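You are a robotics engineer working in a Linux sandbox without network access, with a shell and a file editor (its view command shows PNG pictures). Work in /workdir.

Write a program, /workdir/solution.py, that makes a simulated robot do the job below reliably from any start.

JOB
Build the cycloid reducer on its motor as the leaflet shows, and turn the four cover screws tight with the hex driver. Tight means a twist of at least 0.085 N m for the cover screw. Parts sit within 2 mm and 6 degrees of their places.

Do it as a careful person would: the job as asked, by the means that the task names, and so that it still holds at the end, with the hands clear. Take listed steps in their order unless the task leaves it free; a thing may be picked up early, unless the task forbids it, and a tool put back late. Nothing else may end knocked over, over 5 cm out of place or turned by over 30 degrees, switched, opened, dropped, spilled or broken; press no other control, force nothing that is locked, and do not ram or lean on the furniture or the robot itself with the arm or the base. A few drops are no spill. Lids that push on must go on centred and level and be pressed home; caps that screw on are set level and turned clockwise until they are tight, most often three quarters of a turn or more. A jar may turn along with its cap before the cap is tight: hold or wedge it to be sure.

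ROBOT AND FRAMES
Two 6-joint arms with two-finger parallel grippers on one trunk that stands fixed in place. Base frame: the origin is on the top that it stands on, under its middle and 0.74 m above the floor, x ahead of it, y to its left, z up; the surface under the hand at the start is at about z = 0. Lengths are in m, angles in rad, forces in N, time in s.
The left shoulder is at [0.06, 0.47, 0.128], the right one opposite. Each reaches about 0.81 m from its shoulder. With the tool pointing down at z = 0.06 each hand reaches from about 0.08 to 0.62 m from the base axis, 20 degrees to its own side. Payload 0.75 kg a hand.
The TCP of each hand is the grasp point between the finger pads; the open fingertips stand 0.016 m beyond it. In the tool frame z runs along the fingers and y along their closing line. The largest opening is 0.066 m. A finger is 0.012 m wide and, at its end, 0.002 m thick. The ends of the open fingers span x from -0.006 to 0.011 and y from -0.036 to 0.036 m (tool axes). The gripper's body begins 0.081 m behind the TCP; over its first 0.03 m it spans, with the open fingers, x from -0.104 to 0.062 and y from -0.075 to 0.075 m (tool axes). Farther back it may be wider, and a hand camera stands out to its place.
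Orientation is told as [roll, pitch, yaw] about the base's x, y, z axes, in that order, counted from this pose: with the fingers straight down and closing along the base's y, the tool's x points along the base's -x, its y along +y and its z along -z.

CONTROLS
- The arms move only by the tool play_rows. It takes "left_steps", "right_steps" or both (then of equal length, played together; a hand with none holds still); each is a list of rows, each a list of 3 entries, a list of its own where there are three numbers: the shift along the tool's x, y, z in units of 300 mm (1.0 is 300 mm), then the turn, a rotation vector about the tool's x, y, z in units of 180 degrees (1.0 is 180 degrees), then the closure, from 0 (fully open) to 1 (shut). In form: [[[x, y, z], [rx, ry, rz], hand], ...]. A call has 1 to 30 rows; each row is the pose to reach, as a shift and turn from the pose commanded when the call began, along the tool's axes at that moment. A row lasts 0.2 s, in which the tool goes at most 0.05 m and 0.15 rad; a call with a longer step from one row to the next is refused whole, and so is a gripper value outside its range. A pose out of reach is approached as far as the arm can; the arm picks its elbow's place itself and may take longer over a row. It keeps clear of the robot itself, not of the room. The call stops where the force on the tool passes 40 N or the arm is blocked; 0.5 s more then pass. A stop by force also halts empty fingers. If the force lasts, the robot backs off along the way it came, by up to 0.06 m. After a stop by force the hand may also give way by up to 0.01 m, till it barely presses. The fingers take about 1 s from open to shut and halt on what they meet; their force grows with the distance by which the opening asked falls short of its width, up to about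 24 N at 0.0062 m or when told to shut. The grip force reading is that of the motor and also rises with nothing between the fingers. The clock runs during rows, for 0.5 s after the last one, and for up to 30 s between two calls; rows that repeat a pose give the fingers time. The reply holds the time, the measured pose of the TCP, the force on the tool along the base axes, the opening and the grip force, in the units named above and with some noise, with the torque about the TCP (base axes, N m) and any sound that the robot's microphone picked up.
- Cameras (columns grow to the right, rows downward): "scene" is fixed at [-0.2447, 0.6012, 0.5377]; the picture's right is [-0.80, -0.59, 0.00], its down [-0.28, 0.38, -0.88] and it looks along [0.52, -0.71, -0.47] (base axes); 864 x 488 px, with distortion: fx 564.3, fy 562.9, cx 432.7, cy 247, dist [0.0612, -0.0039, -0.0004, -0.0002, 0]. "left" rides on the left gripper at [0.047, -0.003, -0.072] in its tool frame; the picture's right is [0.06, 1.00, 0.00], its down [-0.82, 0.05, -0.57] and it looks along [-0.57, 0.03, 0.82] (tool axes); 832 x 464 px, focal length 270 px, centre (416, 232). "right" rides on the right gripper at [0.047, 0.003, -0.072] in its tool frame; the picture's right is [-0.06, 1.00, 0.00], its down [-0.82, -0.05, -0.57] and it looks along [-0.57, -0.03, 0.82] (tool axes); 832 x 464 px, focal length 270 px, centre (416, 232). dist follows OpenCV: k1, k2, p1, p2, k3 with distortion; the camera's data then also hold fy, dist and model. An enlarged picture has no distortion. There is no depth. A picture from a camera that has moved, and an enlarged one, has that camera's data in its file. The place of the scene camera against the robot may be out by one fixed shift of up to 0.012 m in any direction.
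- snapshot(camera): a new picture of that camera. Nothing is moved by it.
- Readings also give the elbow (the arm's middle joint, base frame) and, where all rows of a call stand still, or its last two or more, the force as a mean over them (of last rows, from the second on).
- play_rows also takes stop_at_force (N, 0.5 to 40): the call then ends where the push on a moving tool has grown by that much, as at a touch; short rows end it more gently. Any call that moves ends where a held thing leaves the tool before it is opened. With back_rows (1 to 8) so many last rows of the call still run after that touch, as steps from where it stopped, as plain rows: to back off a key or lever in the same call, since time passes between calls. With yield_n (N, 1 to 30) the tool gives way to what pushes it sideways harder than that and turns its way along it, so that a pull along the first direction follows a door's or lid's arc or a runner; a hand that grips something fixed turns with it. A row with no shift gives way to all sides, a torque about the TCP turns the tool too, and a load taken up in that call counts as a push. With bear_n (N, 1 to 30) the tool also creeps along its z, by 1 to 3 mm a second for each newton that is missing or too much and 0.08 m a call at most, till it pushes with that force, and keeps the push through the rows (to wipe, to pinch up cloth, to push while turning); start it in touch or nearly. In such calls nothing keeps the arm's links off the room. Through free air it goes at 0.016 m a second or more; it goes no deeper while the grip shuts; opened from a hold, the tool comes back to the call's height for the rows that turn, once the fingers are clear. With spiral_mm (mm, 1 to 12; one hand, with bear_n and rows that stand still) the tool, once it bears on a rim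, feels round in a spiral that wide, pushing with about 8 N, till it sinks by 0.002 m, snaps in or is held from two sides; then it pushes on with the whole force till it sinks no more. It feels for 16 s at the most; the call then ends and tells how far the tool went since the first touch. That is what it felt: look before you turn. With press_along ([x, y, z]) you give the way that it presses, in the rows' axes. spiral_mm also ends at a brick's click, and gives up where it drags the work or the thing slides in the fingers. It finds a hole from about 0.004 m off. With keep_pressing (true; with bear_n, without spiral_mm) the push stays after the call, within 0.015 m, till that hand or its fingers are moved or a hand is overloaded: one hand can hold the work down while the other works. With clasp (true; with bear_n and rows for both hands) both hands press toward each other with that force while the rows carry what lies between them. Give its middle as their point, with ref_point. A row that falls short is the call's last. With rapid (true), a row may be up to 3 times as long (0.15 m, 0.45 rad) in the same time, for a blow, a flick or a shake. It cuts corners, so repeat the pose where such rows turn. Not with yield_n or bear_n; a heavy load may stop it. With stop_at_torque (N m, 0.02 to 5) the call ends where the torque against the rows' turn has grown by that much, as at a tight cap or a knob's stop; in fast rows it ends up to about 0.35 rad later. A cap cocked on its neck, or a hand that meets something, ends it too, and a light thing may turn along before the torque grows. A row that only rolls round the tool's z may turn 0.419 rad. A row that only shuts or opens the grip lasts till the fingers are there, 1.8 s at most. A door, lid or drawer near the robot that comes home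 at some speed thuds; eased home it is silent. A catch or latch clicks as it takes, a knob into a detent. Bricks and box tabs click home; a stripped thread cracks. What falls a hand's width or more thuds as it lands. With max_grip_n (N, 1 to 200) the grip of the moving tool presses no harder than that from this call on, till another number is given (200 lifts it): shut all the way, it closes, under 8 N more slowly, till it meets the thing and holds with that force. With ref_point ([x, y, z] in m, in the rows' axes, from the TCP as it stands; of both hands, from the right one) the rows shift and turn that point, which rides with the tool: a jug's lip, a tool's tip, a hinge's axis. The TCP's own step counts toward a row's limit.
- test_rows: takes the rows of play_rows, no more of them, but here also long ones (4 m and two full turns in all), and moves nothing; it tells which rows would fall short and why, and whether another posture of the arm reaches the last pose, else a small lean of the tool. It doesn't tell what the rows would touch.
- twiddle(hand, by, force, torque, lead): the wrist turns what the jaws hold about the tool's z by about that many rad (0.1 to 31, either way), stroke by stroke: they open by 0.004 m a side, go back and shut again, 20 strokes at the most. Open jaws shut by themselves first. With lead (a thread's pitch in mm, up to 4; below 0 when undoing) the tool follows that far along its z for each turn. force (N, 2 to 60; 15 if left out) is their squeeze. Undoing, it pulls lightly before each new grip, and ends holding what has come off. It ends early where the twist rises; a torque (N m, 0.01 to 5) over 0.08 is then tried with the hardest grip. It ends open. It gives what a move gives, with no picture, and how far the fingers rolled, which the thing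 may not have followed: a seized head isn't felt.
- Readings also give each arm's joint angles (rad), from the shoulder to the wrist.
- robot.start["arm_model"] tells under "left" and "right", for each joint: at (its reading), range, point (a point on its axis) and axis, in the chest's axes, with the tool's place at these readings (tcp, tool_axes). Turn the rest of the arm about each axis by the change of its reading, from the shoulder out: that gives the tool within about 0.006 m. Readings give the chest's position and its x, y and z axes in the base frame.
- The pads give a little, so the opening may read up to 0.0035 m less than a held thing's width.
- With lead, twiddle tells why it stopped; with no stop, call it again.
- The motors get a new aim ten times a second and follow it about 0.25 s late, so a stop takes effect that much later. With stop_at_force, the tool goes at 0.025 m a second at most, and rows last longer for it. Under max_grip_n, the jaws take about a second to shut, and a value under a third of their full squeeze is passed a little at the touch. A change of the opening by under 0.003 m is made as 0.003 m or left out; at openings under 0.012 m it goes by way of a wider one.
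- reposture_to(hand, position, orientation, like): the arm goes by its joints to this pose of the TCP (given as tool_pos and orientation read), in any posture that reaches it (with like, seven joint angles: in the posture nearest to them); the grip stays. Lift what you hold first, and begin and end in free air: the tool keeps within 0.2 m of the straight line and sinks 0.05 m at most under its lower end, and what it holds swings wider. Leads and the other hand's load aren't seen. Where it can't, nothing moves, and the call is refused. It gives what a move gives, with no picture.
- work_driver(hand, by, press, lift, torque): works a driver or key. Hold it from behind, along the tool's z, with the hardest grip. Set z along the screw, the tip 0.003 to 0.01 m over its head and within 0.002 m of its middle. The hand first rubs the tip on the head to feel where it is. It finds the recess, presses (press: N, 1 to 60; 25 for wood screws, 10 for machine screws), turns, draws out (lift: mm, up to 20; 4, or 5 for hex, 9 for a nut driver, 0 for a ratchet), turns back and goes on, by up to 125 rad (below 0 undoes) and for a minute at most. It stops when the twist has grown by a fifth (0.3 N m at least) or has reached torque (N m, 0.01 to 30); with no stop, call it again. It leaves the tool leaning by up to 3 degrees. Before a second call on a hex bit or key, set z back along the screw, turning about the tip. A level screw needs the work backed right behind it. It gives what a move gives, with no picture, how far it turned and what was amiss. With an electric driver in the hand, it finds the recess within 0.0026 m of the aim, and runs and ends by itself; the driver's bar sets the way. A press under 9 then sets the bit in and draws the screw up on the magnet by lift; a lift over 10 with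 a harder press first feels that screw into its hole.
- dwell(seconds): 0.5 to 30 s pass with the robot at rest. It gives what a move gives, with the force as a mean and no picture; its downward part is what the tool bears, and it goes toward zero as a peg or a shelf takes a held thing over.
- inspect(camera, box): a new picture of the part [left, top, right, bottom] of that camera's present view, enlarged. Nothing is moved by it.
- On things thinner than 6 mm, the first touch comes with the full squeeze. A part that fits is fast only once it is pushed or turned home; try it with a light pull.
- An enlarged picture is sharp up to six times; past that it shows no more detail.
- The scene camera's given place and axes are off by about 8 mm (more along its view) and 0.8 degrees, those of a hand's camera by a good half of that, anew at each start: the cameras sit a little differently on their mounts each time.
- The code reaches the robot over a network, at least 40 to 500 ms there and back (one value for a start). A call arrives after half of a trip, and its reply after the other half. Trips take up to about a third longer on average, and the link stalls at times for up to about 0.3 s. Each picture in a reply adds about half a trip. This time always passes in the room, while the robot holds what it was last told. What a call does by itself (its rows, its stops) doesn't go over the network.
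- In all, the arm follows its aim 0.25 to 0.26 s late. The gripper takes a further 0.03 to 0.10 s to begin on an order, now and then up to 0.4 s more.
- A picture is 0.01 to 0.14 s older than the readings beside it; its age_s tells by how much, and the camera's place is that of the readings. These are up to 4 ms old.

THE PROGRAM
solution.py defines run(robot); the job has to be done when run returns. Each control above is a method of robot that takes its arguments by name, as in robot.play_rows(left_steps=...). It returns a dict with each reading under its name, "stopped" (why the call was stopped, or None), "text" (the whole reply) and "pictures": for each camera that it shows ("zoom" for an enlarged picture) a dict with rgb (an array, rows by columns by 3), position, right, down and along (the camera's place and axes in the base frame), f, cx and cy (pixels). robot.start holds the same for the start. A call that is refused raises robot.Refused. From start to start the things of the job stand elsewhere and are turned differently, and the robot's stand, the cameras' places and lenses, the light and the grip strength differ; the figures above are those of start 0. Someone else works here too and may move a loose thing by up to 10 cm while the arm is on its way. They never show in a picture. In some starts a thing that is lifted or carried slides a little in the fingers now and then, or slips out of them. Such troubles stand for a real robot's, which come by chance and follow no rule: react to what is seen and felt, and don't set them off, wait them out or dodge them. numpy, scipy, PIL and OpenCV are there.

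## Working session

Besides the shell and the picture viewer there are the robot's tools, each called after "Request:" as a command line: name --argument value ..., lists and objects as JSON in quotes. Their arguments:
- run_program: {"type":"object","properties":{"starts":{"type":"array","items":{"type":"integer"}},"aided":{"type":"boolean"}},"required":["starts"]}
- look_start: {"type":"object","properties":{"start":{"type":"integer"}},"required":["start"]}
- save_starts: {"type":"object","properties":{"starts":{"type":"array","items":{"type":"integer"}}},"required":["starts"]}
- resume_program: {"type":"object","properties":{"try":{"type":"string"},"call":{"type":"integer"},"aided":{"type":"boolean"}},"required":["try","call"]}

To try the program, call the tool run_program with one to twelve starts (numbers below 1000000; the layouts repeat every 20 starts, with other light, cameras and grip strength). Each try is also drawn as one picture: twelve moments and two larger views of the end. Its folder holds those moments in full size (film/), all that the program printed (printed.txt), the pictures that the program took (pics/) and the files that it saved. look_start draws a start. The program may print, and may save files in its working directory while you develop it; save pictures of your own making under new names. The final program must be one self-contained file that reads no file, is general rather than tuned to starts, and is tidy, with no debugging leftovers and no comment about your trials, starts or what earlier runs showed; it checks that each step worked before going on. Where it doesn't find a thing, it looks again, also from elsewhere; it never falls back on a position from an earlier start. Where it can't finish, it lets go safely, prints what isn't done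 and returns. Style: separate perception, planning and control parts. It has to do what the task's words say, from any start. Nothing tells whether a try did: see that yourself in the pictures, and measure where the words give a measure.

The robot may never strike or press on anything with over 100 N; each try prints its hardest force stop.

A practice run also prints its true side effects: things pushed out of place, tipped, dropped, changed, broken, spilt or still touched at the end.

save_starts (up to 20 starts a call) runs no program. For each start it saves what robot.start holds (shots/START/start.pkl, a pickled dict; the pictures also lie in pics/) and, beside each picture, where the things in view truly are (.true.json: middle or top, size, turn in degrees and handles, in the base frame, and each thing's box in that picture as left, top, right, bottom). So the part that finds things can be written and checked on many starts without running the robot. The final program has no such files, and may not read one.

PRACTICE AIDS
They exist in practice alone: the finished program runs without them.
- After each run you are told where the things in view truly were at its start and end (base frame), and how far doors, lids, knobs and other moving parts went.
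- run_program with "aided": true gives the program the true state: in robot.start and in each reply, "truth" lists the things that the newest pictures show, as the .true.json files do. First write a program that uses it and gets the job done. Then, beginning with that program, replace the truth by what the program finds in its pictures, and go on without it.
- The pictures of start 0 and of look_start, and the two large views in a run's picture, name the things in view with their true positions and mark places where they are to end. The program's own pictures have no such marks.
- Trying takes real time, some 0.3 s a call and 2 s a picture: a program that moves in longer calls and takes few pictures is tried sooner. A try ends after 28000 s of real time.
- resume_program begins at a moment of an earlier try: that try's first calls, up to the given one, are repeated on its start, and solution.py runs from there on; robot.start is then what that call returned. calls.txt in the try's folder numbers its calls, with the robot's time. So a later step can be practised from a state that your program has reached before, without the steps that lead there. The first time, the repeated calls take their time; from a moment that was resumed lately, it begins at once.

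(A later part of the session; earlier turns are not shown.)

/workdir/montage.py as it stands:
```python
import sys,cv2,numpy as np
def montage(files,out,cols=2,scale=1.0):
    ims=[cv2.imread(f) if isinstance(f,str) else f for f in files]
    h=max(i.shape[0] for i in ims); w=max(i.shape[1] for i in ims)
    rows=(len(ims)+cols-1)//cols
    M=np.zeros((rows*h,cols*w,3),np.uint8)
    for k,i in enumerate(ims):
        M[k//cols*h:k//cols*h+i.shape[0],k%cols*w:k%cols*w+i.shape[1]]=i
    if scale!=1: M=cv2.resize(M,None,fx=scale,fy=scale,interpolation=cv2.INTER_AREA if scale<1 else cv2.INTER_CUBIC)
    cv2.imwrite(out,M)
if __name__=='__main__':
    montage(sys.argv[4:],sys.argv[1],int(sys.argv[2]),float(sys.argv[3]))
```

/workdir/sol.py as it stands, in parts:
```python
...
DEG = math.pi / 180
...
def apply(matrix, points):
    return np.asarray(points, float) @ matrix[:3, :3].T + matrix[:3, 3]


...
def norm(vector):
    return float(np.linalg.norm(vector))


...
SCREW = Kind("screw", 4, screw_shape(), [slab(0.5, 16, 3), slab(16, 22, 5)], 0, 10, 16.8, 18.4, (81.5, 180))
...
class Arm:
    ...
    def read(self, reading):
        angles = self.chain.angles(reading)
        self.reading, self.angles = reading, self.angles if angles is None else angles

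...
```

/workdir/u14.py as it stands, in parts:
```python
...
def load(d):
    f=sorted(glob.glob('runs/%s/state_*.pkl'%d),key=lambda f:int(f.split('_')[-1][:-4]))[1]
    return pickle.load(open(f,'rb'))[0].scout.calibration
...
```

View /workdir/runs/077_start196/film.png

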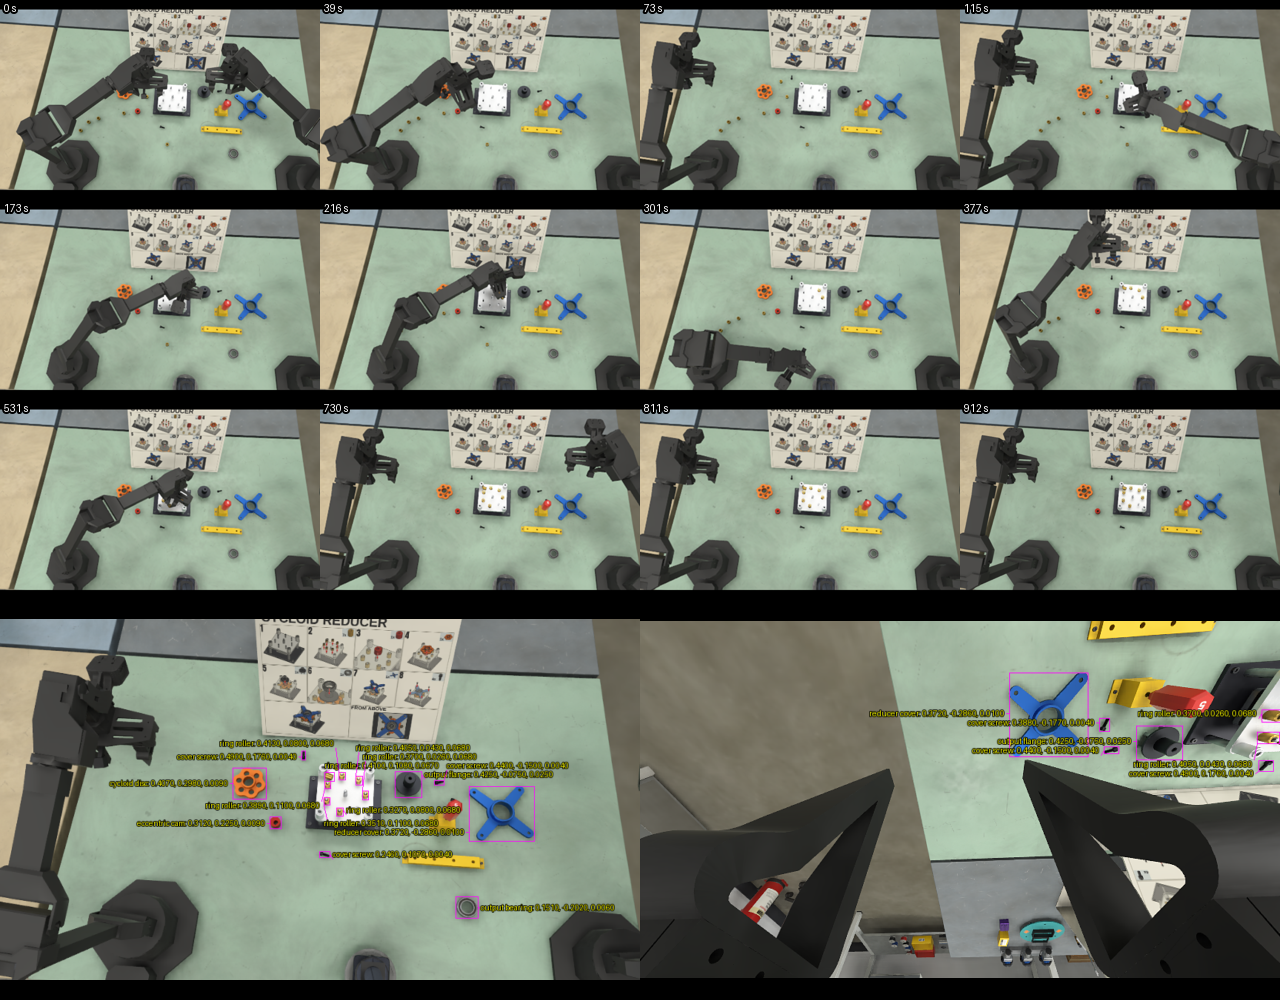

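```bash
cd /workdir && grep -n "" runs/077_start178/log.txt | sed -n '135,215p' | cut -c1-190
```

```text
135:[377 532s]   lower -> [ 1.1 -0.2 14.6 -0.4 -0.3  0.2] F[3.0, -2.7, 11.7]
136:[378 536s]   circle -> [ 0.   0.3  8.6  0.6 -0.1 -0.1] F[8.2, -14.0, 2.4] (0.0025, 5)
137:[382 542s]   lower -> [ 0.4 -0.1 -0.5  0.1 -0.  -0. ] F[5.4, -9.2, 2.1]
138:[386 545s]  062_placed_cam 0.89/285 [-0.2  0.3 -0.7  0.1  0.1 -0.4] true-err [ 4.7 -0.7 -0.9] yaw -0.8 tilt 0 0.0s
139:[386 545s] fit ===== disc 0
140:[389 552s]  063_fallen_disc 0.93/652 [ 0.9 -1.5 -0.3 -0.   0.2  9.9] true-err [ 6.7 -0.  -1. ] yaw -0.1 tilt 0 0.1s
141:[389 552s]  take left disc at [327. 343.   8.] lean 12 cost 0.2
142:[392 556s]   064_resting_disc 0.96/618 [ 0.1 -0.3 -0.3 -0.1  0.2  0. ] true-err [ 6.8 -0.3 -0.9] yaw -0.0 tilt 0 0.1s
143:[395 560s]   sink -> [-0.1 -0.9 -0.1 -0.   0.3 -0.3] trim [ 1.6 -0.6  1. ]
144:[399 564s]   lower -> [ 0.9 -0.4  0.1  0.  -0.1 -0.1] F[-1.3, 1.1, 3.2]
145:[401 567s]  take -> w 30.9
146:[402 571s]  insert left lean 12
147:[403 571s]   065_held_disc 0.95/471 [ 0.1 -0.1 -0.6 -0.1 -0.3 -0.1] true-err [ 4.9 -0.6 -0.5] yaw -0.7 tilt 0 0.1s
148:[404 571s]   066_assembly 0.59/1136 [-0.1 -0.  -0.2 -0.   0.1  0. ]  0.1s
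149:[407 574s]   sink -> [ 1.  -0.4 -0.6  0.1 -0.   0.1] trim [ 0.8 -0.1  0.6]
150:[416 585s]   lower -> [-0.4  0.6  1.  -0.3 -0.   0. ] F[0.3, -0.8, -0.6]
151:[420 588s]  067_placed_disc 0.88/623 [-0.4  0.1  1.7  0.1 -0.   0.1] true-err [ 4.8 -0.6  0.7] yaw -0.1 tilt 0 0.1s
152:[420 588s] TROUBLE Trouble('the disc is not on its seat')
153:[448 622s] find_parts -> {'disc': 1, 'flange': 1, 'bearing': 1, 'cover': 1, 'screw': 4}
154:[448 622s] fit ===== disc 0
155:[450 626s]  068_assembly 0.62/2767 [ 0.1  0.  -0.1 -0.1 -0.1  0. ]  0.2s
156:[451 626s]  069_placed_disc 0.86/654 [-0.3  0.3  0.2 -0.2  0.1  0.2] true-err [ 5.  -0.3 -0.6] yaw -0.1 tilt 0 0.1s
157:[454 633s] 070_assembly 0.54/2764 [-0.   0.2 -0.2  0.1 -0.   0. ]  0.2s
158:[455 633s] 071_camtwist -0.9 true [-1.0]
159:[456 635s] fit ===== flange 0
160:[459 644s]  072_fallen_flange 0.66/551 [-0.2  0.  -0.2  0.6  0.2 -2.6] true-err [ 6.  -0.4 -0.2] yaw -0.6 tilt 0 0.1s
161:[459 644s]  take left flange at [356. 177.  25.] lean 24 cost 0.3
162:[462 649s]   073_resting_flange 0.69/499 [-0.4 -0.2 -0.7 -0.6  0.4 -0. ] true-err [ 5.7 -0.6 -0.3] yaw -0.6 tilt 0 0.1s
163:[465 653s]   sink -> [ 0.  -0.3  0.2 -0.1 -0.2 -0.1] trim [1.4 0.7 0.2]
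164:[473 662s]   lower -> [ 0.1  0.3 -0.5  0.1  0.  -0.3] F[-1.6, 1.0, 3.3]
165:[475 665s]   TEXT play_rows stopped in row 5 (left hand): the held thing left the tool; the commanded pose is now the measured one
166:[475 665s] TROUBLE Stopped('stopped in row 5 (left hand): the held thing left the tool; the commanded pose is now the measured one')
167:[477 668s] renew_aim known False [-0.7  1.8 -5.4  0.6  0.6  0. ]
168:[505 698s] find_parts -> {'flange': 1, 'bearing': 1, 'cover': 1, 'screw': 4}
169:[505 698s] fit ===== flange 0
170:[508 709s]  074_fallen_flange 0.66/551 [-1.2 -0.9 -0.3  0.6  0.3 -3.8] true-err [ 6.4 -0.8 -0.3] yaw 0.2 tilt 0 0.1s
171:[508 709s]  take left flange at [356. 178.  25.] lean 23 cost 0.3
172:[511 712s]   075_resting_flange 0.69/492 [ 0.1  0.1 -0.8 -0.  -0.1 -0. ] true-err [ 6.5 -0.6 -0.4] yaw 0.2 tilt 0 0.1s
173:[514 716s]   sink -> [ 1.1 -0.2  1.   0.2  0.   0.2] trim [-0.1  0.8  0.8]
174:[522 725s]   lower -> [ 0.8  0.1  0.2  0.1 -0.2 -0.1] F[-1.0, 1.0, 1.2]
175:[524 728s]  take -> w 23.6
176:[525 731s]  insert left lean 24
177:[526 731s]   076_held_flange 0.56/409 [-0.1  0.2 -5.9 -0.4 -0.4 -0.1] true-err [ 4.9 -0.1  0.3] yaw -0.5 tilt 1 0.1s
178:[526 731s]   077_held_flange 0.57/410 [-0.1  0.2 -5.9 -0.4 -0.4 -0.1] true-err [ 4.9 -0.1  0.3] yaw -0.5 tilt 1 0.1s
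179:[527 731s]   078_assembly 0.60/1666 [-0.2 -0.  -0.1 -0.2  0.  -0. ]  0.2s
180:[530 734s]   sink -> [0.4 0.2 0.1 0.  0.  0.1] trim [ 0.5 -0.6  2.4]
181:[538 744s]   lower -> [ 0.3 -1.   1.3 -0.3 -0.2  0.2] F[0.8, -1.7, 2.3]
182:[542 748s]  079_placed_flange 0.70/490 [ 0.1  0.3  0.7  0.8  0.1 -0.1] true-err [ 5.2 -0.3  0.2] yaw -0.4 tilt 0 0.1s
183:[542 748s] fit ===== bearing 0
184:[545 752s]  080_fallen_bearing 0.81/442 [-1.6 -0.8 -1.6  0.1  0.2  0. ] true-err [ 5.  -1.2 -1.6] tilt 0 0.1s
185:[545 752s]  take left bearing at [400.  87.   6.] lean 12 cost 0.2
186:[548 756s]   081_resting_bearing 0.81/442 [ 0.  -0.3 -1.5  0.1  0.2 -0. ] true-err [ 5.  -1.5 -1.4] tilt 0 0.1s
187:[551 760s]   sink -> [ 0.7 -0.5  1.8 -0.   0.   0. ] trim [1.1 0.1 0.4]
188:[556 765s]   lower -> [ 1.5 -1.4  0.8 -0.2 -0.2  0.2] F[2.9, -4.5, -0.4]
189:[558 768s]  take -> w 41.0
190:[559 771s]  insert left lean 12
191:[560 771s]   082_held_bearing 0.79/381 [ 0.1 -0.3  0.6 -0.2 -0.3 -0.2] true-err [ 5.1 -0.8 -0.9] tilt 0 0.1s
192:[561 771s]   083_assembly 0.61/2167 [-0.3  0.2 -0.1  0.1  0.  -0. ]  0.2s
193:[564 775s]   sink -> [ 0.3  0.5 -1.4  0.2 -0.  -0. ] trim [-0.3  0.4 -1.2]
194:[568 780s]   lower -> [ 0.5 -0.6 24.4 -0.5 -0.3 -0. ] F[3.7, -7.3, 12.2]
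195:[569 785s]  circle -> [-0.1  0.4 23.7 -0.1  0.  -0. ] F[3.0, -4.2, 4.8] (0.002, 5)
196:[573 788s]  084_placed_bearing 0.80/442 [ 0.2 -0.  23.7 -0.6 -0.2 -0. ] true-err [ 5.2 -0.5 -0.3] tilt 1 0.2s
197:[573 788s]  press_home 
198:[577 798s]   085_assembly 0.56/3090 [ 0.1  0.3 -0.1 -0.1  0.   0. ]  0.2s
199:[580 803s]   sink -> [ 0.5  0.4 -0.7  0.  -0.2 -0.1] trim [-0.6 -0.9  2.1]
200:[584 808s]   lower -> [ 0.4  0.2 23.6  0.6 -0.5 -0.1] F[4.7, 6.5, 12.7]
201:[596 822s]    TEXT play_rows stopped in row 1 (right hand): the force on the tool passed its limit at 40 N (the readings are from after the stop); the commanded pose is now the measured 
202:[596 822s]   push -> [-0.  -0.5  0.1 -0.  -0.3 -0. ] F[2.8, 4.8, 2.2]
203:[597 824s]  press_home -> right
204:[598 824s]  086_placed_bearing 0.61/442 [0.3 0.2 0.2 0.4 1.1 0. ] true-err [ 5.3 -0.2  0.1] tilt 0 0.8s
205:[598 824s] fit ===== cover 0
206:[598 824s]  renew_aim known False [-1.1 -1.5 -8.1 -1.1  0.6  0.1]
207:[602 831s]  087_fallen_cover 1.00/552 [ 1.9 -0.8 -1.   0.2  0.  -0.8] true-err [ 3.4 -0.7 -1. ] yaw 0.2 tilt 0 0.1s
208:[602 831s]  take right cover at [ 399. -419.   10.] lean 0 cost 0.0
209:[605 836s]   088_resting_cover 0.88/482 [-0.  -0.1 -1.3  0.2  0.1  0. ] true-err [ 3.4 -0.8 -1.1] yaw 0.2 tilt 0 0.1s
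210:[608 840s]   sink -> [-0.5 -0.1  0.2  0.   0.3 -0. ] trim [ 0.2 -0.9 -0.2]
211:[613 846s]   lower -> [ 0.5 -0.4  0.5  0.2 -0.2  0.1] F[1.1, 0.1, 4.4]
212:[615 849s]  take -> w 50.9
213:[616 853s]  insert right lean 0
214:[617 853s]   089_held_cover 0.75/410 [-0.  -0.2  2.6  0.4 -0.1  0.3] true-err [ 5.8 -0.8  0.2] yaw 0.1 tilt 0 0.1s
215:[618 853s]   090_assembly 0.67/798 [ 0.1  0.3  0.   0.3 -0.1  0. ]  0.2s
```

```bash
cd /workdir && awk '/===== screw/{f=1} f' runs/077_start181/log.txt | head -75 | cut -c1-170
```

```text
[523 880s] fit ===== screw 0
[526 885s]  087_fallen_screw 0.97/197 [-1.2 -0.3  0.  -0.  -0.  -1.4] true-err [ 6.  -1.4  0.5] tilt 81 0.1s
[526 885s]  take right screw at [ 99. -41.   5.] lean 32 cost 0.0
[529 892s]   088_resting_screw 0.98/123 [ 0.8 -0.1 -0.  -0.  -0.  -0.2] true-err [ 6.8 -1.4  0.5] tilt 81 0.0s
[532 897s]   sink -> [ 0.8  1.4  1.3  0.5 -0.2 -0.2] trim [-0.9 -0.9 -0.6]
[537 905s]   lower -> [-1.1 -0.6  1.  -0.1  0.1  0.1] F[1.6, -2.9, 7.8]
[539 908s]  take -> w 8.6
[540 913s]  insert right lean 50
[541 913s]   089_held_screw 0.76/242 [-0.4 -0.1 -2.4 -0.3 -0.2  0. ] true-err [ 8.6 -2.1  0.4] tilt 1 0.2s
[542 913s]   090_assembly 0.66/205 [ 1.4  0.4 -0.4 -0.1  0.3 -0.5]  0.4s
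[543 913s]   091_hole 0.76/70 [ 0.7 -0.8  0.  -0.  -0.   0. ]  0.0s
[546 920s]   sink -> [ 0.3 -0.1  0.8  0.1 -0.1 -0.1] trim [ 0.2 -0.3 -0.8]
[552 928s]   lower -> [ 0.9  0.6  5.4  0.4 -0.4 -0.1] F[-0.6, 0.8, 6.9]
[554 930s]   092_held_screw 0.90/229 [ 0.7  0.3  3.7  2.  -4.7  0.1] true-err [ 8.4 -2.2  0.2] tilt 5 0.2s
[555 930s]   093_assembly 0.72/190 [ 1.2 -0.2  1.9 -0.2  1.1 -0.1]  0.4s
[556 930s]   094_hole 0.70/70 [ 0.2  0.7  0.   0.  -0.   0. ]  0.0s
[559 937s]   sink -> [-0.1  0.   0.1 -0.1  0.1  0.2] trim [-0.1  0.3 -1.5]
[564 943s]   lower -> [ 0.8  1.8  7.3  0.4 -0.5  0.5] F[-0.2, 2.9, 7.6]
[566 945s]   095_held_screw 0.88/223 [-0.   0.   0.1  0.1 -0.1  0. ] true-err [ 8.8 -2.1  0.3] tilt 1 0.2s
[567 945s]   096_assembly 0.80/218 [ 1.1 -0.4  1.3 -0.2  1.  -0.2]  0.4s
[568 945s]   097_hole 0.71/70 [ 0.4  0.8  0.   0.  -0.   0. ]  0.0s
[571 952s]   sink -> [ 0.2 -0.5  0.1 -0.2 -0.  -0. ] trim [-0.2 -0.8 -1.1]
[575 957s]   lower -> [ 0.6 -0.1  8.   0.5 -0.4 -0.1] F[-0.9, -1.6, 4.9]
[577 959s]   098_held_screw 0.89/229 [-0.  -0.   0.  -0.2  0.1  0. ] true-err [ 8.5 -2.2 -0. ] tilt 1 0.2s
[578 959s]   099_assembly 0.81/199 [ 1.1 -0.   1.2 -0.3  1.  -0.2]  0.4s
[579 959s]   100_hole 0.70/70 [ 0.4  0.4  0.   0.  -0.   0. ]  0.0s
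[582 966s]   sink -> [-0.4  0.8  0.1 -0.  -0.   0.3] trim [ 0.4 -0.6 -1.4]
[586 972s]   lower -> [ 0.7  0.2  7.9  0.3 -0.4  0. ] F[-1.0, -0.7, 7.3]
[588 973s]   101_held_screw 0.86/229 [-0.  -0.   0.  -0.1  0.1 -0. ] true-err [ 8.8 -2.5  0.2] tilt 1 0.2s
[589 973s]   102_assembly 0.81/221 [ 1.3 -0.1  1.4 -0.3  0.9 -0.2]  0.4s
[590 973s]   103_hole 0.70/70 [ 0.1  0.6  0.   0.  -0.   0. ]  0.0s
[593 980s]   sink -> [ 0.5 -0.6 -0.4  0.1 -0.1 -0. ] trim [-0.4 -0.2 -1.2]
[597 985s]   lower -> [ 0.8  1.   7.9  0.3 -0.4  0.2] F[0.4, 2.0, 6.1]
[599 987s]   104_held_screw 0.86/229 [ 0.  -0.  -0.  -0.1  0.  -0. ] true-err [ 8.2 -1.8  0.7] tilt 1 0.2s
[600 987s]   105_assembly 0.80/204 [ 1.2  0.   1.5 -0.3  0.9 -0.2]  0.4s
[601 987s]   106_hole 0.80/70 [ 0.4  0.2  0.   0.  -0.  -0. ]  0.0s
[604 994s]   sink -> [-0.2  0.   1.2  0.1 -0.1  0.1] trim [ 0.2 -0.5 -1.2]
[608 999s]   lower -> [ 0.5  0.6  7.7  0.5 -0.5  0.1] F[0.4, -2.3, 5.9]
[610 1001s]   107_held_screw 0.86/229 [-0.  0.  0.  0.  0. -0.] true-err [ 8.8 -2.3  0.3] tilt 1 0.2s
[611 1001s]   108_assembly 0.78/232 [ 1.3 -0.1  1.6 -0.2  1.  -0.2]  0.4s
[612 1001s]   109_hole 0.71/70 [ 0.1  0.6  0.   0.  -0.   0. ]  0.0s
[615 1008s]   sink -> [-0.1 -0.1 -0.3 -0.   0.1 -0. ] trim [-0.  -0.6 -1.6]
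[619 1013s]   lower -> [ 0.9  0.6  7.9  0.3 -0.3 -0. ] F[-0.3, 0.6, 7.2]
[621 1014s]   110_held_screw 0.84/229 [-0.  -0.   0.  -0.   0.   0.1] true-err [ 8.3 -1.9  0.2] tilt 1 0.2s
[622 1014s]   111_assembly 0.82/202 [ 1.2 -0.1  1.5 -0.3  1.  -0.2]  0.4s
[623 1014s]   112_hole 0.74/70 [ 0.4  0.   0.  -0.  -0.   0. ]  0.0s
[626 1021s]   sink -> [-0.4  0.3  1.8 -0.   0.1 -0. ] trim [ 0.5 -0.7 -0.1]
[630 1027s]   lower -> [ 0.3 -0.2  8.   0.4 -0.2 -0.3] F[-1.3, 0.8, 5.1]
[632 1028s]   113_held_screw 0.86/229 [ 0.   0.  -0.1  0.   0.1 -0. ] true-err [ 8.7 -1.7  0.6] tilt 1 0.2s
[633 1028s]   114_assembly 0.84/201 [ 1.2 -0.   1.4 -0.3  0.9 -0.2]  0.4s
[634 1028s]   115_hole 0.71/70 [ 0.3  0.4  0.   0.  -0.   0. ]  0.0s
[637 1035s]   sink -> [ 0.4 -0.3 -1.  -0.3 -0.2  0. ] trim [-0.5 -0.3 -0.1]
[641 1041s]   lower -> [-0.7  1.3  7.9  0.3  0.2  0.1] F[-0.3, 1.2, 5.2]
[643 1042s]   116_held_screw 0.86/229 [-0.  -0.   0.1  0.  -0.  -0. ] true-err [ 7.9 -1.8 -0.3] tilt 1 0.2s
[644 1042s]   117_assembly 0.83/224 [ 0.9 -0.1  1.5 -0.3  0.9 -0.1]  0.4s
[645 1042s]   118_hole 0.76/70 [ 0.7 -0.   0.  -0.  -0.   0. ]  0.0s
[648 1049s]   sink -> [ 0.3 -0.2 -1.6 -0.5  0.2  0. ] trim [ 0.5 -0.1 -0.1]
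[652 1055s]   lower -> [ 1.9  0.7  7.7  0.3 -0.7  0. ] F[-0.5, 1.9, 5.8]
[654 1057s]   119_held_screw 0.85/229 [ 0.   0.  -0.  -0.   0.1 -0. ] true-err [ 8.7 -2.6 -0.3] tilt 1 0.2s
[655 1057s]   120_assembly 0.83/200 [ 1.2 -0.2  1.5 -0.3  1.  -0.1]  0.4s
[656 1057s]   121_hole 0.73/70 [ 0.2 -0.   0.  -0.  -0.   0. ]  0.0s
[659 1064s]   sink -> [ 0.2 -0.1  0.7 -0.1 -0.2  0.2] trim [-0.  -0.6  0. ]
[663 1069s]   lower -> [ 0.9 -0.1  7.9  0.1 -0.5  0. ] F[0.3, 2.0, 5.2]
[665 1070s]   122_held_screw 0.87/229 [-0.  -0.   0.1  0.  -0.  -0. ] true-err [ 8.  -1.8  0.3] tilt 1 0.2s
[666 1070s]   123_assembly 0.76/213 [ 1.1  0.1  1.5 -0.3  1.  -0.1]  0.4s
[667 1070s]   124_hole 0.70/70 [ 0.5  0.5  0.   0.  -0.   0. ]  0.0s
[670 1078s]   sink -> [ 0.   0.   0.1 -0.1 -0.1 -0. ] trim [ 0.  -0.3 -0.5]
[674 1083s]   lower -> [ 0.5 -0.2  8.2 -0.1 -0.3 -0.1] F[-2.2, -7.0, 6.0]
[675 1084s] TROUBLE Trouble('the screw does not go in')
[676 1086s] set_down [ 380.6 -214.6    2.9]
[680 1097s]  sink -> [ 0.1  0.1  0.5 -0.1  0.1  0.1] trim [-0.5 -0.2 -0.4]
[683 1101s]  lower -> [-1.2 -0.3 -0.6  0.1 -0.2 -0.1] F[1.0, -0.8, 7.3]
[714 1150s] find_parts -> {'screw': 4}
[714 1150s] fit ===== screw 0
[717 1158s]  125_fallen_screw 0.97/206 [ 0.   0.1 -0.6 -0.  -0.   0.5] true-err [ 5.9 -2.8 -0.1] tilt 81 0.1s
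```

```bash
cd /workdir && grep -n "TROUBLE\|===== screw\|insert\|placed_screw\|take right screw\|take left screw" runs/077_start181/log.txt | awk -F: '$1>200' | cut -c1-150; python3 montage.py v/m.png 3 0.62 runs/077_start181/fits/{089_held_screw,090_assembly,091_hole,098_held_screw,099_assembly,100_hole}.jpg
```

```text
201:[540 913s]  insert right lean 50
262:[675 1084s] TROUBLE Trouble('the screw does not go in')
267:[714 1150s] fit ===== screw 0
269:[717 1158s]  take right screw at [ 391. -221.    5.] lean 32 cost 0.0
274:[732 1192s]  insert right lean 49
281:[749 1213s]  131_placed_screw 0.93/192 [-0.3 -0.1 -0.6 -0.5 -1.1 -0. ] true-err [ 6.8 -1.   0.3] tilt 0 0.0s
282:[749 1213s] fit ===== screw 1
284:[752 1221s]  take right screw at [202. -79.   5.] lean 0 cost 0.0
293:[778 1265s]  take right screw at [ 390. -220.    5.] lean 32 cost 0.0
298:[792 1294s]  insert right lean 49
359:[926 1466s] TROUBLE Trouble('the screw does not go in')
364:[963 1527s] fit ===== screw 1
366:[966 1536s]  take right screw at [ 390. -219.    5.] lean 32 cost 0.0
371:[981 1571s]  insert right lean 50
436:[1113 1740s] TROUBLE Trouble('the screw does not go in')
441:[1151 1804s] fit ===== screw 1
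443:[1154 1813s]  take right screw at [ 390. -224.    5.] lean 0 cost 0.0
452:[1180 1863s]  take left screw at [143.  78.   5.] lean 32 cost 0.0
457:[1195 1900s]  insert left lean 49
463:[1213 1921s]  221_placed_screw 0.96/192 [-0.3 -0.6 -0.1  1.  -0.9  0. ] true-err [ 7.9 -2.3 -0.1] tilt 0 0.0s
464:[1213 1921s] fit ===== screw 2
466:[1216 1929s]  take left screw at [385.  34.   5.] lean 15 cost 0.1
475:[1242 1976s]  take left screw at [290. 291.   5.] lean 32 cost 0.0
480:[1256 2006s]  insert left lean 49
486:[1274 2028s]  229_placed_screw 0.99/191 [-0.3 -0.2 -0.8  0.  -1.5 -0. ] true-err [ 7.8 -1.7 -0.2] tilt 0 0.0s
487:[1274 2028s] fit ===== screw 3
489:[1277 2035s]  take right screw at [ 177. -221.    5.] lean 0 cost 2.0
498:[1303 2082s]  take right screw at [ 321. -230.    5.] lean 32 cost 0.0
503:[1317 2110s]  insert right lean 50
533:[1383 2195s]  253_placed_screw 0.97/192 [ 0.1  0.2 -1.6 -0.1  0.3  0. ] true-err [ 8.5 -2.   0.3] tilt 0 0.0s
```

View /workdir/v/m.png

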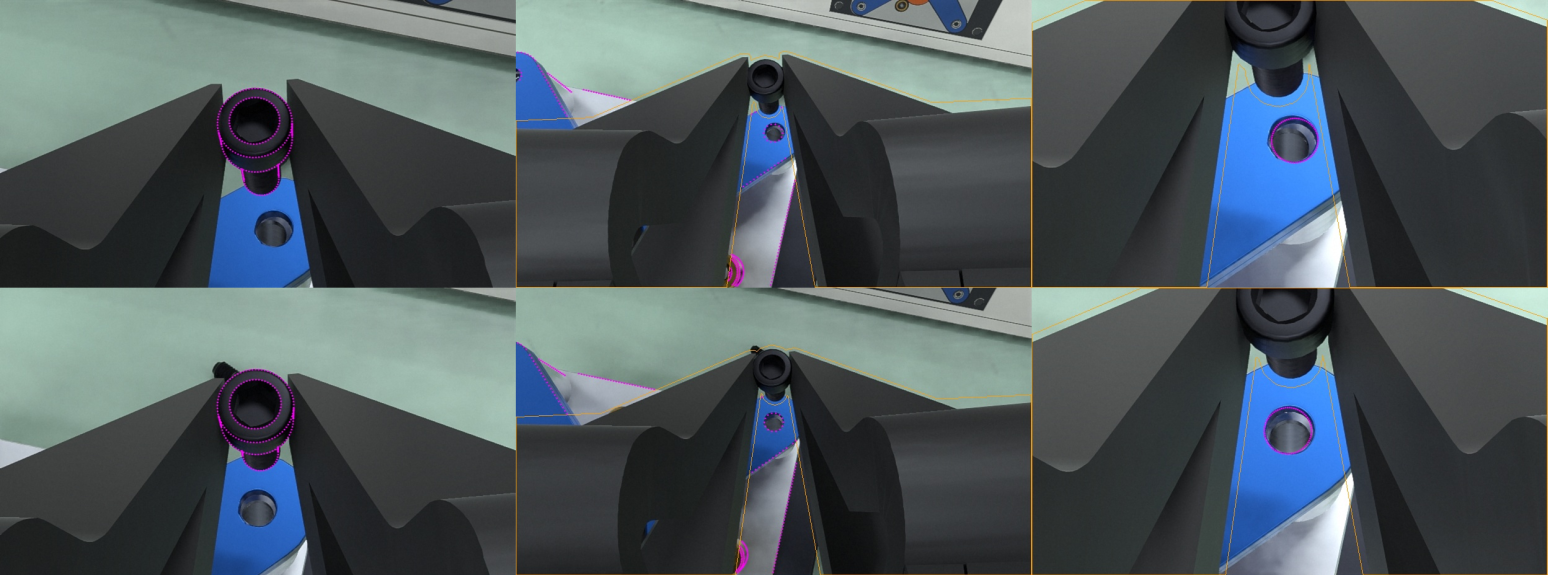

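```bash
cd /workdir && cat > u63.py <<'E'
from dev import *
import glob,sys
for d in sys.argv[1:]:
    fs=sorted(glob.glob(d+'/fits/*.pkl'));rows=[]
    for k,f in enumerate(fs):
        if 'held_screw' in f and 'assembly' in fs[k+1] and 'hole' in fs[k+2]:
            _,a,_,S,tr=pickle.load(open(f,'rb'));_,b,_,M,_=pickle.load(open(fs[k+1],'rb'));_,c,_,H,tr2=pickle.load(open(fs[k+2],'rb'))
            ts=[t for t in tr if t['name']=='cover screw'];t=min(ts,key=lambda t:norm(apply(S,SCREW.middle)-t['centre']))
            e=(apply(S,SCREW.middle)-t['centre'])*1000
            cov=[t for t in tr2 if 'cover' in t['name'] and 'screw' not in t['name']]
            mid=np.round((np.array(cov[0]['centre'][:2])-(.02,.02))/.05)*.05+.02
            hole=mid+np.sign(H[:2,3]-mid)*.052
            eh=(H[:2,3]-hole)*1000;ea=(c[1][:2]-hole)*1000
            print(f.split('/')[-1][:3],'screw err',e,'tilt',t['tilt'],'axis',S[:2,2]/DEG,'| hole err',eh,'asm',ea,'z %.1f'%(H[2,3]*1000),'diff',eh-e[:2],'ray',(H[:2,3]-a[0].camera[:2,3])/(a[0].camera[2,3]-H[2,3])*10,cov[0]['centre'],cov[0]['yaw'])
E
python3 u63.py runs/077_start181 | cut -c1-220
```

```text
089 screw err [ 8.6 -2.1  0.4] tilt 1 axis [-0.6  0.1] | hole err [ 8.9 -2.9] asm [ 8.2 -2.1] z 92.1 diff [ 0.3 -0.8] ray [3.  0.9] [0.27, 0.069, 0.096] -90.0
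092 screw err [ 8.4 -2.2  0.2] tilt 5 axis [-4.8 -1.8] | hole err [ 9.  -1.7] asm [ 8.9 -2.3] z 93.8 diff [0.7 0.5] ray [2.7 1.1] [0.271, 0.07, 0.096] -90.0
095 screw err [ 8.8 -2.1  0.3] tilt 1 axis [0.9 0.2] | hole err [ 8.9 -1.6] asm [ 8.6 -2.5] z 93.3 diff [0.2 0.5] ray [2.  0.7] [0.271, 0.07, 0.096] -90.0
098 screw err [ 8.5 -2.2 -0. ] tilt 1 axis [0.8 0.6] | hole err [ 9.  -1.7] asm [ 8.6 -2.1] z 93.4 diff [0.4 0.5] ray [2.  0.7] [0.271, 0.07, 0.096] -90.0
101 screw err [ 8.8 -2.5  0.2] tilt 1 axis [1.3 0.7] | hole err [ 8.8 -1.6] asm [ 8.7 -2.2] z 93.5 diff [-0.   0.9] ray [2.  0.7] [0.271, 0.07, 0.096] -90.0
104 screw err [ 8.2 -1.8  0.7] tilt 1 axis [0.6 0.7] | hole err [ 9.1 -1.8] asm [ 8.7 -2.1] z 93.6 diff [0.9 0. ] ray [2.1 0.7] [0.271, 0.07, 0.096] -90.0
107 screw err [ 8.8 -2.3  0.3] tilt 1 axis [1.  0.3] | hole err [ 9.  -1.6] asm [ 8.9 -2.2] z 93.6 diff [0.2 0.7] ray [2.1 0.8] [0.271, 0.07, 0.096] -90.0
110 screw err [ 8.3 -1.9  0.2] tilt 1 axis [0.7 0.4] | hole err [ 9.1 -2.1] asm [ 8.7 -2.1] z 93.6 diff [ 0.8 -0.3] ray [2.1 0.7] [0.271, 0.07, 0.096] -90.0
113 screw err [ 8.7 -1.7  0.6] tilt 1 axis [ 0.9 -0. ] | hole err [ 9.  -1.6] asm [ 8.6 -2.1] z 93.6 diff [0.2 0.1] ray [2.  0.9] [0.271, 0.07, 0.096] -90.0
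116 screw err [ 7.9 -1.8 -0.3] tilt 1 axis [0.9 0.2] | hole err [ 9.1 -2.2] asm [ 8.4 -2.1] z 93.6 diff [ 1.2 -0.4] ray [2.2 0.7] [0.271, 0.07, 0.096] -90.0
119 screw err [ 8.7 -2.6 -0.3] tilt 1 axis [0.9 0.1] | hole err [ 9.  -2.2] asm [ 8.8 -2.2] z 93.6 diff [0.3 0.4] ray [2.1 0.8] [0.271, 0.07, 0.096] -90.0
122 screw err [ 8.  -1.8  0.3] tilt 1 axis [0.9 0.3] | hole err [ 9.1 -1.5] asm [ 8.6 -2. ] z 93.5 diff [1.1 0.3] ray [2.2 0.8] [0.271, 0.07, 0.096] -90.0
128 screw err [ 6.9 -0.6  0.7] tilt 1 axis [0.7 0.5] | hole err [ 7.1 -0.9] asm [ 6.6 -1.1] z 93.6 diff [ 0.2 -0.3] ray [-2.5  1.8] [0.271, 0.07, 0.096] -90.0
136 screw err [ 7.  -0.4  0.4] tilt 1 axis [-0.1 -0.8] | hole err [ 7.9 -0.7] asm [ 8.  -0.9] z 93.7 diff [ 0.9 -0.3] ray [-1.   2.9] [0.271, 0.07, 0.096] -90.0
139 screw err [ 7.3 -0.2  1. ] tilt 1 axis [-0.2 -0.4] | hole err [ 8.3 -0.5] asm [ 8.1 -0.6] z 94.0 diff [ 0.9 -0.3] ray [-1.1  2.6] [0.271, 0.07, 0.096] -90.0
142 screw err [ 7.8 -0.7  0.1] tilt 0 axis [0.2 0.4] | hole err [ 8.2 -0.5] asm [ 8.1 -1. ] z 94.2 diff [0.4 0.2] ray [-1.2  2.7] [0.271, 0.07, 0.096] -90.0
145 screw err [ 7.3 -0.5 -0.1] tilt 1 axis [0.1 1. ] | hole err [ 8.  -0.3] asm [ 8.  -0.8] z 93.8 diff [0.7 0.2] ray [-1.   2.8] [0.271, 0.07, 0.096] -90.0
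148 screw err [ 7.5 -1.   0.6] tilt 1 axis [0.1 0.5] | hole err [ 8.1 -0.5] asm [ 8.  -0.8] z 93.8 diff [0.6 0.5] ray [-1.1  2.7] [0.271, 0.07, 0.096] -90.0
151 screw err [ 7.6 -0.6  0.9] tilt 1 axis [0.3 1.1] | hole err [ 8.2 -0.5] asm [ 8.  -0.7] z 93.9 diff [0.6 0.1] ray [-1.1  2.9] [0.271, 0.07, 0.096] -90.0
154 screw err [ 7.3 -0.7  0.2] tilt 1 axis [0.2 0.6] | hole err [ 8.4 -0.4] asm [ 8.1 -0.6] z 93.9 diff [1.  0.3] ray [-1.2  2.9] [0.271, 0.07, 0.096] -90.0
157 screw err [ 8.1 -0.4  0.6] tilt 1 axis [0.2 0.8] | hole err [ 8.  -0.4] asm [ 8.1 -0.9] z 94.0 diff [-0.1  0.1] ray [-1.3  3. ] [0.271, 0.07, 0.096] -90.0
160 screw err [ 7.3 -1.1  0.3] tilt 1 axis [-0.1  0.5] | hole err [ 8.2 -0.3] asm [ 8.1 -0.8] z 93.7 diff [0.9 0.7] ray [-1.2  3. ] [0.271, 0.07, 0.096] -90.0
163 screw err [ 7.7 -0.3  0.6] tilt 1 axis [0.2 0.4] | hole err [ 8.  -0.7] asm [ 8.1 -1.1] z 93.9 diff [ 0.2 -0.4] ray [-1.1  2.9] [0.271, 0.07, 0.096] -90.0
166 screw err [ 7.4 -0.7  0.9] tilt 1 axis [-0.3  0.2] | hole err [ 8.  -0.6] asm [ 8.4 -0.8] z 93.9 diff [0.5 0.2] ray [-1.2  3. ] [0.271, 0.07, 0.096] -90.0
169 screw err [ 7.4 -1.1  0.8] tilt 1 axis [0.1 0.4] | hole err [ 8.1 -0.6] asm [ 8.3 -0.7] z 93.9 diff [0.7 0.5] ray [-1.2  2.8] [0.271, 0.07, 0.096] -90.0
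174 screw err [ 9.1 -1.6  0.1] tilt 1 axis [-1.2 -0.4] | hole err [ 9.3 -1. ] asm [ 9.2 -1.5] z 92.7 diff [0.2 0.6] ray [2.7 1.6] [0.271, 0.07, 0.096] -90.0
177 screw err [ 9.6 -1.5 -0.1] tilt 0 axis [ 0.3 -0.4] | hole err [ 9.5 -0.9] asm [ 9.3 -1.6] z 92.6 diff [-0.   0.5] ray [2.4 1.7] [0.271, 0.07, 0.096] -90.0
180 screw err [ 9.  -1.2  0.1] tilt 1 axis [0.6 0.1] | hole err [ 9.2 -1.1] asm [ 9.3 -1.3] z 93.2 diff [0.2 0.1] ray [2.2 1.6] [0.271, 0.07, 0.096] -90.0
183 screw err [ 9.  -1.6  0.2] tilt 1 axis [0.8 0.5] | hole err [ 9.5 -0.9] asm [ 9.  -1.2] z 92.0 diff [0.5 0.7] ray [2.2 1.5] [0.271, 0.07, 0.096] -90.0
186 screw err [ 8.8 -1.5 -0.3] tilt 1 axis [0.6 0.2] | hole err [ 9.3 -1. ] asm [ 9.3 -1.3] z 93.0 diff [0.5 0.5] ray [2.3 1.7] [0.271, 0.07, 0.096] -90.0
189 screw err [ 9.4 -1.6 -0.1] tilt 0 axis [0.2 0.2] | hole err [ 9.  -1.3] asm [ 9.3 -1.4] z 92.7 diff [-0.4  0.3] ray [2.4 1.6] [0.271, 0.07, 0.096] -90.0
193 screw err [ 9.4 -1.7  0.5] tilt 1 axis [0.5 0.1] | hole err [ 9.3 -0.8] asm [ 9.2 -1.4] z 92.5 diff [-0.1  0.9] ray [2.4 1.6] [0.271, 0.07, 0.096] -90.0
197 screw err [ 9.4 -1.8  0.5] tilt 1 axis [0.9 0.6] | hole err [ 9.3 -0.8] asm [ 9.2 -1.3] z 92.4 diff [-0.1  1. ] ray [2.3 1.7] [0.271, 0.07, 0.096] -90.0
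201 screw err [ 9.  -1.9  0.1] tilt 0 axis [0.3 0.1] | hole err [ 9.6 -1.2] asm [ 9.1 -1.5] z 91.7 diff [0.6 0.7] ray [2.5 1.7] [0.271, 0.07, 0.096] -90.0
205 screw err [ 8.6 -1.2  0.7] tilt 1 axis [ 1.  -0.2] | hole err [ 9.3 -0.7] asm [ 9.3 -1.3] z 92.2 diff [0.7 0.5] ray [2.3 1.7] [0.271, 0.07, 0.096] -90.0
208 screw err [ 9.2 -1.6  0.4] tilt 1 axis [-0.4 -1. ] | hole err [ 9.7 -0.7] asm [ 9.3 -1.3] z 91.6 diff [0.5 0.9] ray [2.6 1.8] [0.271, 0.07, 0.096] -90.0
211 screw err [ 9.2 -2.3  0.5] tilt 0 axis [ 0.2 -0.3] | hole err [ 9.6 -1. ] asm [ 9.2 -1.5] z 93.7 diff [0.4 1.2] ray [2.3 1.7] [0.271, 0.07, 0.096] -90.0
218 screw err [ 7.3 -2.9 -0.2] tilt 1 axis [ 0.6 -0.2] | hole err [ 8.2 -1.7] asm [ 7.9 -2.3] z 92.8 diff [0.9 1.2] ray [-1.9 -2.2] [0.271, 0.07, 0.096] -90.0
226 screw err [ 6.7 -1.5 -0.8] tilt 2 axis [0.  1.4] | hole err [ 8.  -1.5] asm [ 7.9 -1.8] z 93.3 diff [ 1.3 -0. ] ray [-2.4 -0.8] [0.271, 0.07, 0.096] -90.0
235 screw err [ 8.8 -2.6  0.2] tilt 1 axis [-0.6 -0.1] | hole err [ 8.6 -2. ] asm [ 8.1 -2.1] z 94.8 diff [-0.2  0.6] ray [ 3.3 -0.9] [0.271, 0.07, 0.096] -90.0
238 screw err [ 9.3 -2.5  0.4] tilt 1 axis [0.6 0. ] | hole err [ 9.  -1.8] asm [ 8.3 -1.9] z 94.6 diff [-0.3  0.7] ray [ 2.7 -0.5] [0.271, 0.07, 0.096] -90.0
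242 screw err [ 8.5 -2.   0.2] tilt 0 axis [ 0.6 -0.4] | hole err [ 8.9 -1.7] asm [ 8.2 -2. ] z 94.9 diff [0.4 0.3] ray [ 2.7 -0.6] [0.271, 0.07, 0.096] -90.0
246 screw err [ 8.3 -2.3  0.4] tilt 0 axis [ 0.2 -0.2] | hole err [ 8.  -1.8] asm [ 8.2 -1.9] z 94.6 diff [-0.3  0.5] ray [ 2.7 -0.6] [0.271, 0.07, 0.096] -90.0
250 screw err [ 8.5 -2.2  0.5] tilt 1 axis [ 0.8 -0.1] | hole err [ 8.9 -2.4] asm [ 8.3 -2.1] z 94.7 diff [ 0.4 -0.2] ray [ 2.7 -0.6] [0.271, 0.07, 0.096] -90.0
```

```bash
cd /workdir && cat > u64.py <<'E'
import re,glob,numpy as np
num=lambda s:[float(x) for x in re.findall(r'-?\d+\.?\d*',s)]
for d in sorted(glob.glob('runs/07[357]_start*')):
    L=open(d+'/log.txt').read().split('\n');out=[];on=False;z=0
    for l in L:
        if '=====' in l: on='screw' in l
        if not on: continue
        if ' insert ' in l: out.append('\n   '+' '.join(l.split()[3:6])+':');ins=True
        elif 'take' in l or 'set_down' in l: ins=False
        elif '_assembly' in l: z=num(l[l.index('/'):].split('[')[1])[2]
        elif 'lower ->' in l and ins:
            v=num(l.split('->')[1]);out.append('%.1f(%+.1f,F%.0f)'%(v[2],z,v[8]))
    print(d[5:],' '.join(out))
E
python3 u64.py | cut -c1-230 | awk 'length>60 || /start/'
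```

```text
073_start140 
   right lean 51: 9.2(-0.2,F8) 4.8(-0.2,F7) 4.7(-0.5,F7) 4.3(-0.5,F4) 0.5(-0.2,F4) 
073_start141 
073_start143 
073_start145 
073_start146 
073_start148 
073_start152 
073_start156 
075_start162 
075_start164 
075_start167 
075_start169 
075_start170 
075_start171 
075_start173 
075_start174 
077_start175 
077_start177 
077_start178 
077_start179 
077_start180 
077_start181 
   right lean 50: 5.4(-0.4,F7) 7.3(+1.9,F8) 8.0(+1.3,F5) 7.9(+1.2,F7) 7.9(+1.4,F6) 7.7(+1.5,F6) 7.9(+1.6,F7) 8.0(+1.5,F5) 7.9(+1.4,F5) 7.7(+1.5,F6) 7.9(+1.5,F5) 8.2(+1.5,F6) 
   right lean 49: 8.0(+1.3,F2) 7.7(+1.5,F4) 7.3(+1.6,F9) 7.9(+1.5,F6) 7.6(+1.4,F11) 7.6(+1.5,F6) 7.3(+1.6,F7) 7.5(+1.2,F8) 7.9(+1.5,F6) 7.7(+1.6,F5) 7.5(+1.7,F5) 7.5(+1.7,F7) 
   right lean 50: 8.6(-0.1,F6) 8.7(+0.2,F7) 7.9(+1.1,F8) 9.2(-0.4,F7) 8.2(+0.7,F5) 8.5(+0.5,F5) 8.7(+0.1,F8) 8.9(+0.0,F6) 9.5(-0.8,F6) 4.5(-0.3,F5) 9.7(-1.1,F6) 7.8(+1.3,F4) 
   right lean 50: 7.0(+1.8,F7) 7.0(+1.5,F8) 6.4(+1.8,F8) 6.8(+1.5,F11) -0.7(+1.6,F-0)
077_start185 
077_start196 
```

```bash
cd /workdir && cat > solution.py <<'E'
import cv2,numpy as np
def run(robot):
    r=robot.inspect(camera='right',box=[316,90,516,201.5]);cv2.imwrite('a.png',r['pictures']['zoom']['rgb'][...,::-1])
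    print([(t['name'],t['centre'],t['tilt'],t.get('foot_top_z')) for t in r['truth'] if 'cover' in t['name']])
    r=robot.snapshot(camera='scene');cv2.imwrite('b.png',r['pictures']['scene']['rgb'][...,::-1])
    p=r['pictures']['scene'];d=np.array([.322,.018,.1])-p['position'];u=p['cx']+p['f']*(d@p['right'])/(d@p['along']);v=p['cy']+p['f']*(d@p['down'])/(d@p['along'])
    r=robot.inspect(camera='scene',box=[u-72,v-41,u+72,v+41]);cv2.imwrite('c.png',r['pictures']['zoom']['rgb'][...,::-1])
    r=robot.snapshot(camera='left');cv2.imwrite('d.png',r['pictures']['left']['rgb'][...,::-1])
E
```

```text
(no output)
```

Request:
resume_program --try "077_start181" --call 586 --aided true

```text
start 181: the program ran to its end; ended at 974 s after 4 calls; force stops 0; side effects: cy screw1 is still touched; picture: runs/078_start181/film.png
truly, at the start (base frame, m): ring roller middle [0.106, 0.341, 0.008], turned -65.0 degrees; ring roller middle [0.3, 0.196, 0.008], turned 143.0 degrees; ring roller middle [0.121, 0.119, 0.008], turned 72.0 degrees; ring roller middle [0.175, 0.146, 0.008], turned -127.0 degrees; ring roller middle [0.389, 0.178, 0.008], turned 81.0 degrees; ring roller middle [0.285, -0.041, 0.008], turned -165.0 degrees; ring roller middle [0.39, 0.3, 0.008], turned 36.0 degrees; eccentric cam middle [0.129, 0.072, 0.009], turned 150.0 degrees; cycloid disc middle [0.037, 0.204, 0.009], turned -173.0 degrees; output flange middle [0.221, 0.356, 0.025], turned 56.0 degrees; output bearing middle [0.353, -0.18, 0.006], turned 85.0 degrees; reducer cover middle [0.37, -0.313, 0.01], turned -113.0 degrees; cover screw middle [0.093, -0.04, 0.004], turned -166.0 degrees; cover screw middle [0.196, -0.077, 0.004], turned -14.0 degrees;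 cover screw middle [0.171, -0.219, 0.004], turned -72.0 degrees; cover screw middle [0.378, 0.037, 0.004], turned 63.0 degrees
truly, at the end (base frame, m): ring roller middle [0.235, 0.042, 0.068], turned 35.0 degrees; ring roller middle [0.305, 0.042, 0.068], turned 131.0 degrees; ring roller middle [0.251, 0.11, 0.068], turned 88.0 degrees; ring roller middle [0.289, 0.11, 0.068], turned -111.0 degrees; ring roller middle [0.27, 0.026, 0.068], turned 61.0 degrees; ring roller middle [0.227, 0.08, 0.068], turned -154.0 degrees; ring roller middle [0.313, 0.08, 0.068], turned 4.0 degrees; cycloid disc middle [0.27, 0.067, 0.069], turned -154.0 degrees; output flange middle [0.27, 0.07, 0.086], turned 23.0 degrees; output bearing middle [0.27, 0.07, 0.088], turned 107.0 degrees; reducer cover middle [0.271, 0.07, 0.096], turned -90.0 degrees; cover screw middle [0.326, 0.019, 0.104], turned -149.0 degrees; cover screw middle [0.171, -0.219, 0.004], turned -72.0 degrees; cover screw middle [0.378, 0.037, 0.004], turned 63.0 degrees; stubby hex driver middle [0.235, -0.155, 0.067], turned -90.0 degrees; leaflet middle [0.519, 0.064, 0.133], turned -91.0 degrees
[('reducer cover', [0.271, 0.07, 0.096], 0, [0.086, 0.106]), ('cover screw', [0.326, 0.019, 0.104], 0, [0.093, 0.115]), ('cover screw', [0.196, -0.077, 0.004], 81, [-0.004, 0.012]), ('cover screw', [0.171, -0.219, 0.004], 81, [-0.004, 0.012]), ('cover screw', [0.378, 0.037, 0.004], 81, [-0.003, 0.011])]
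```

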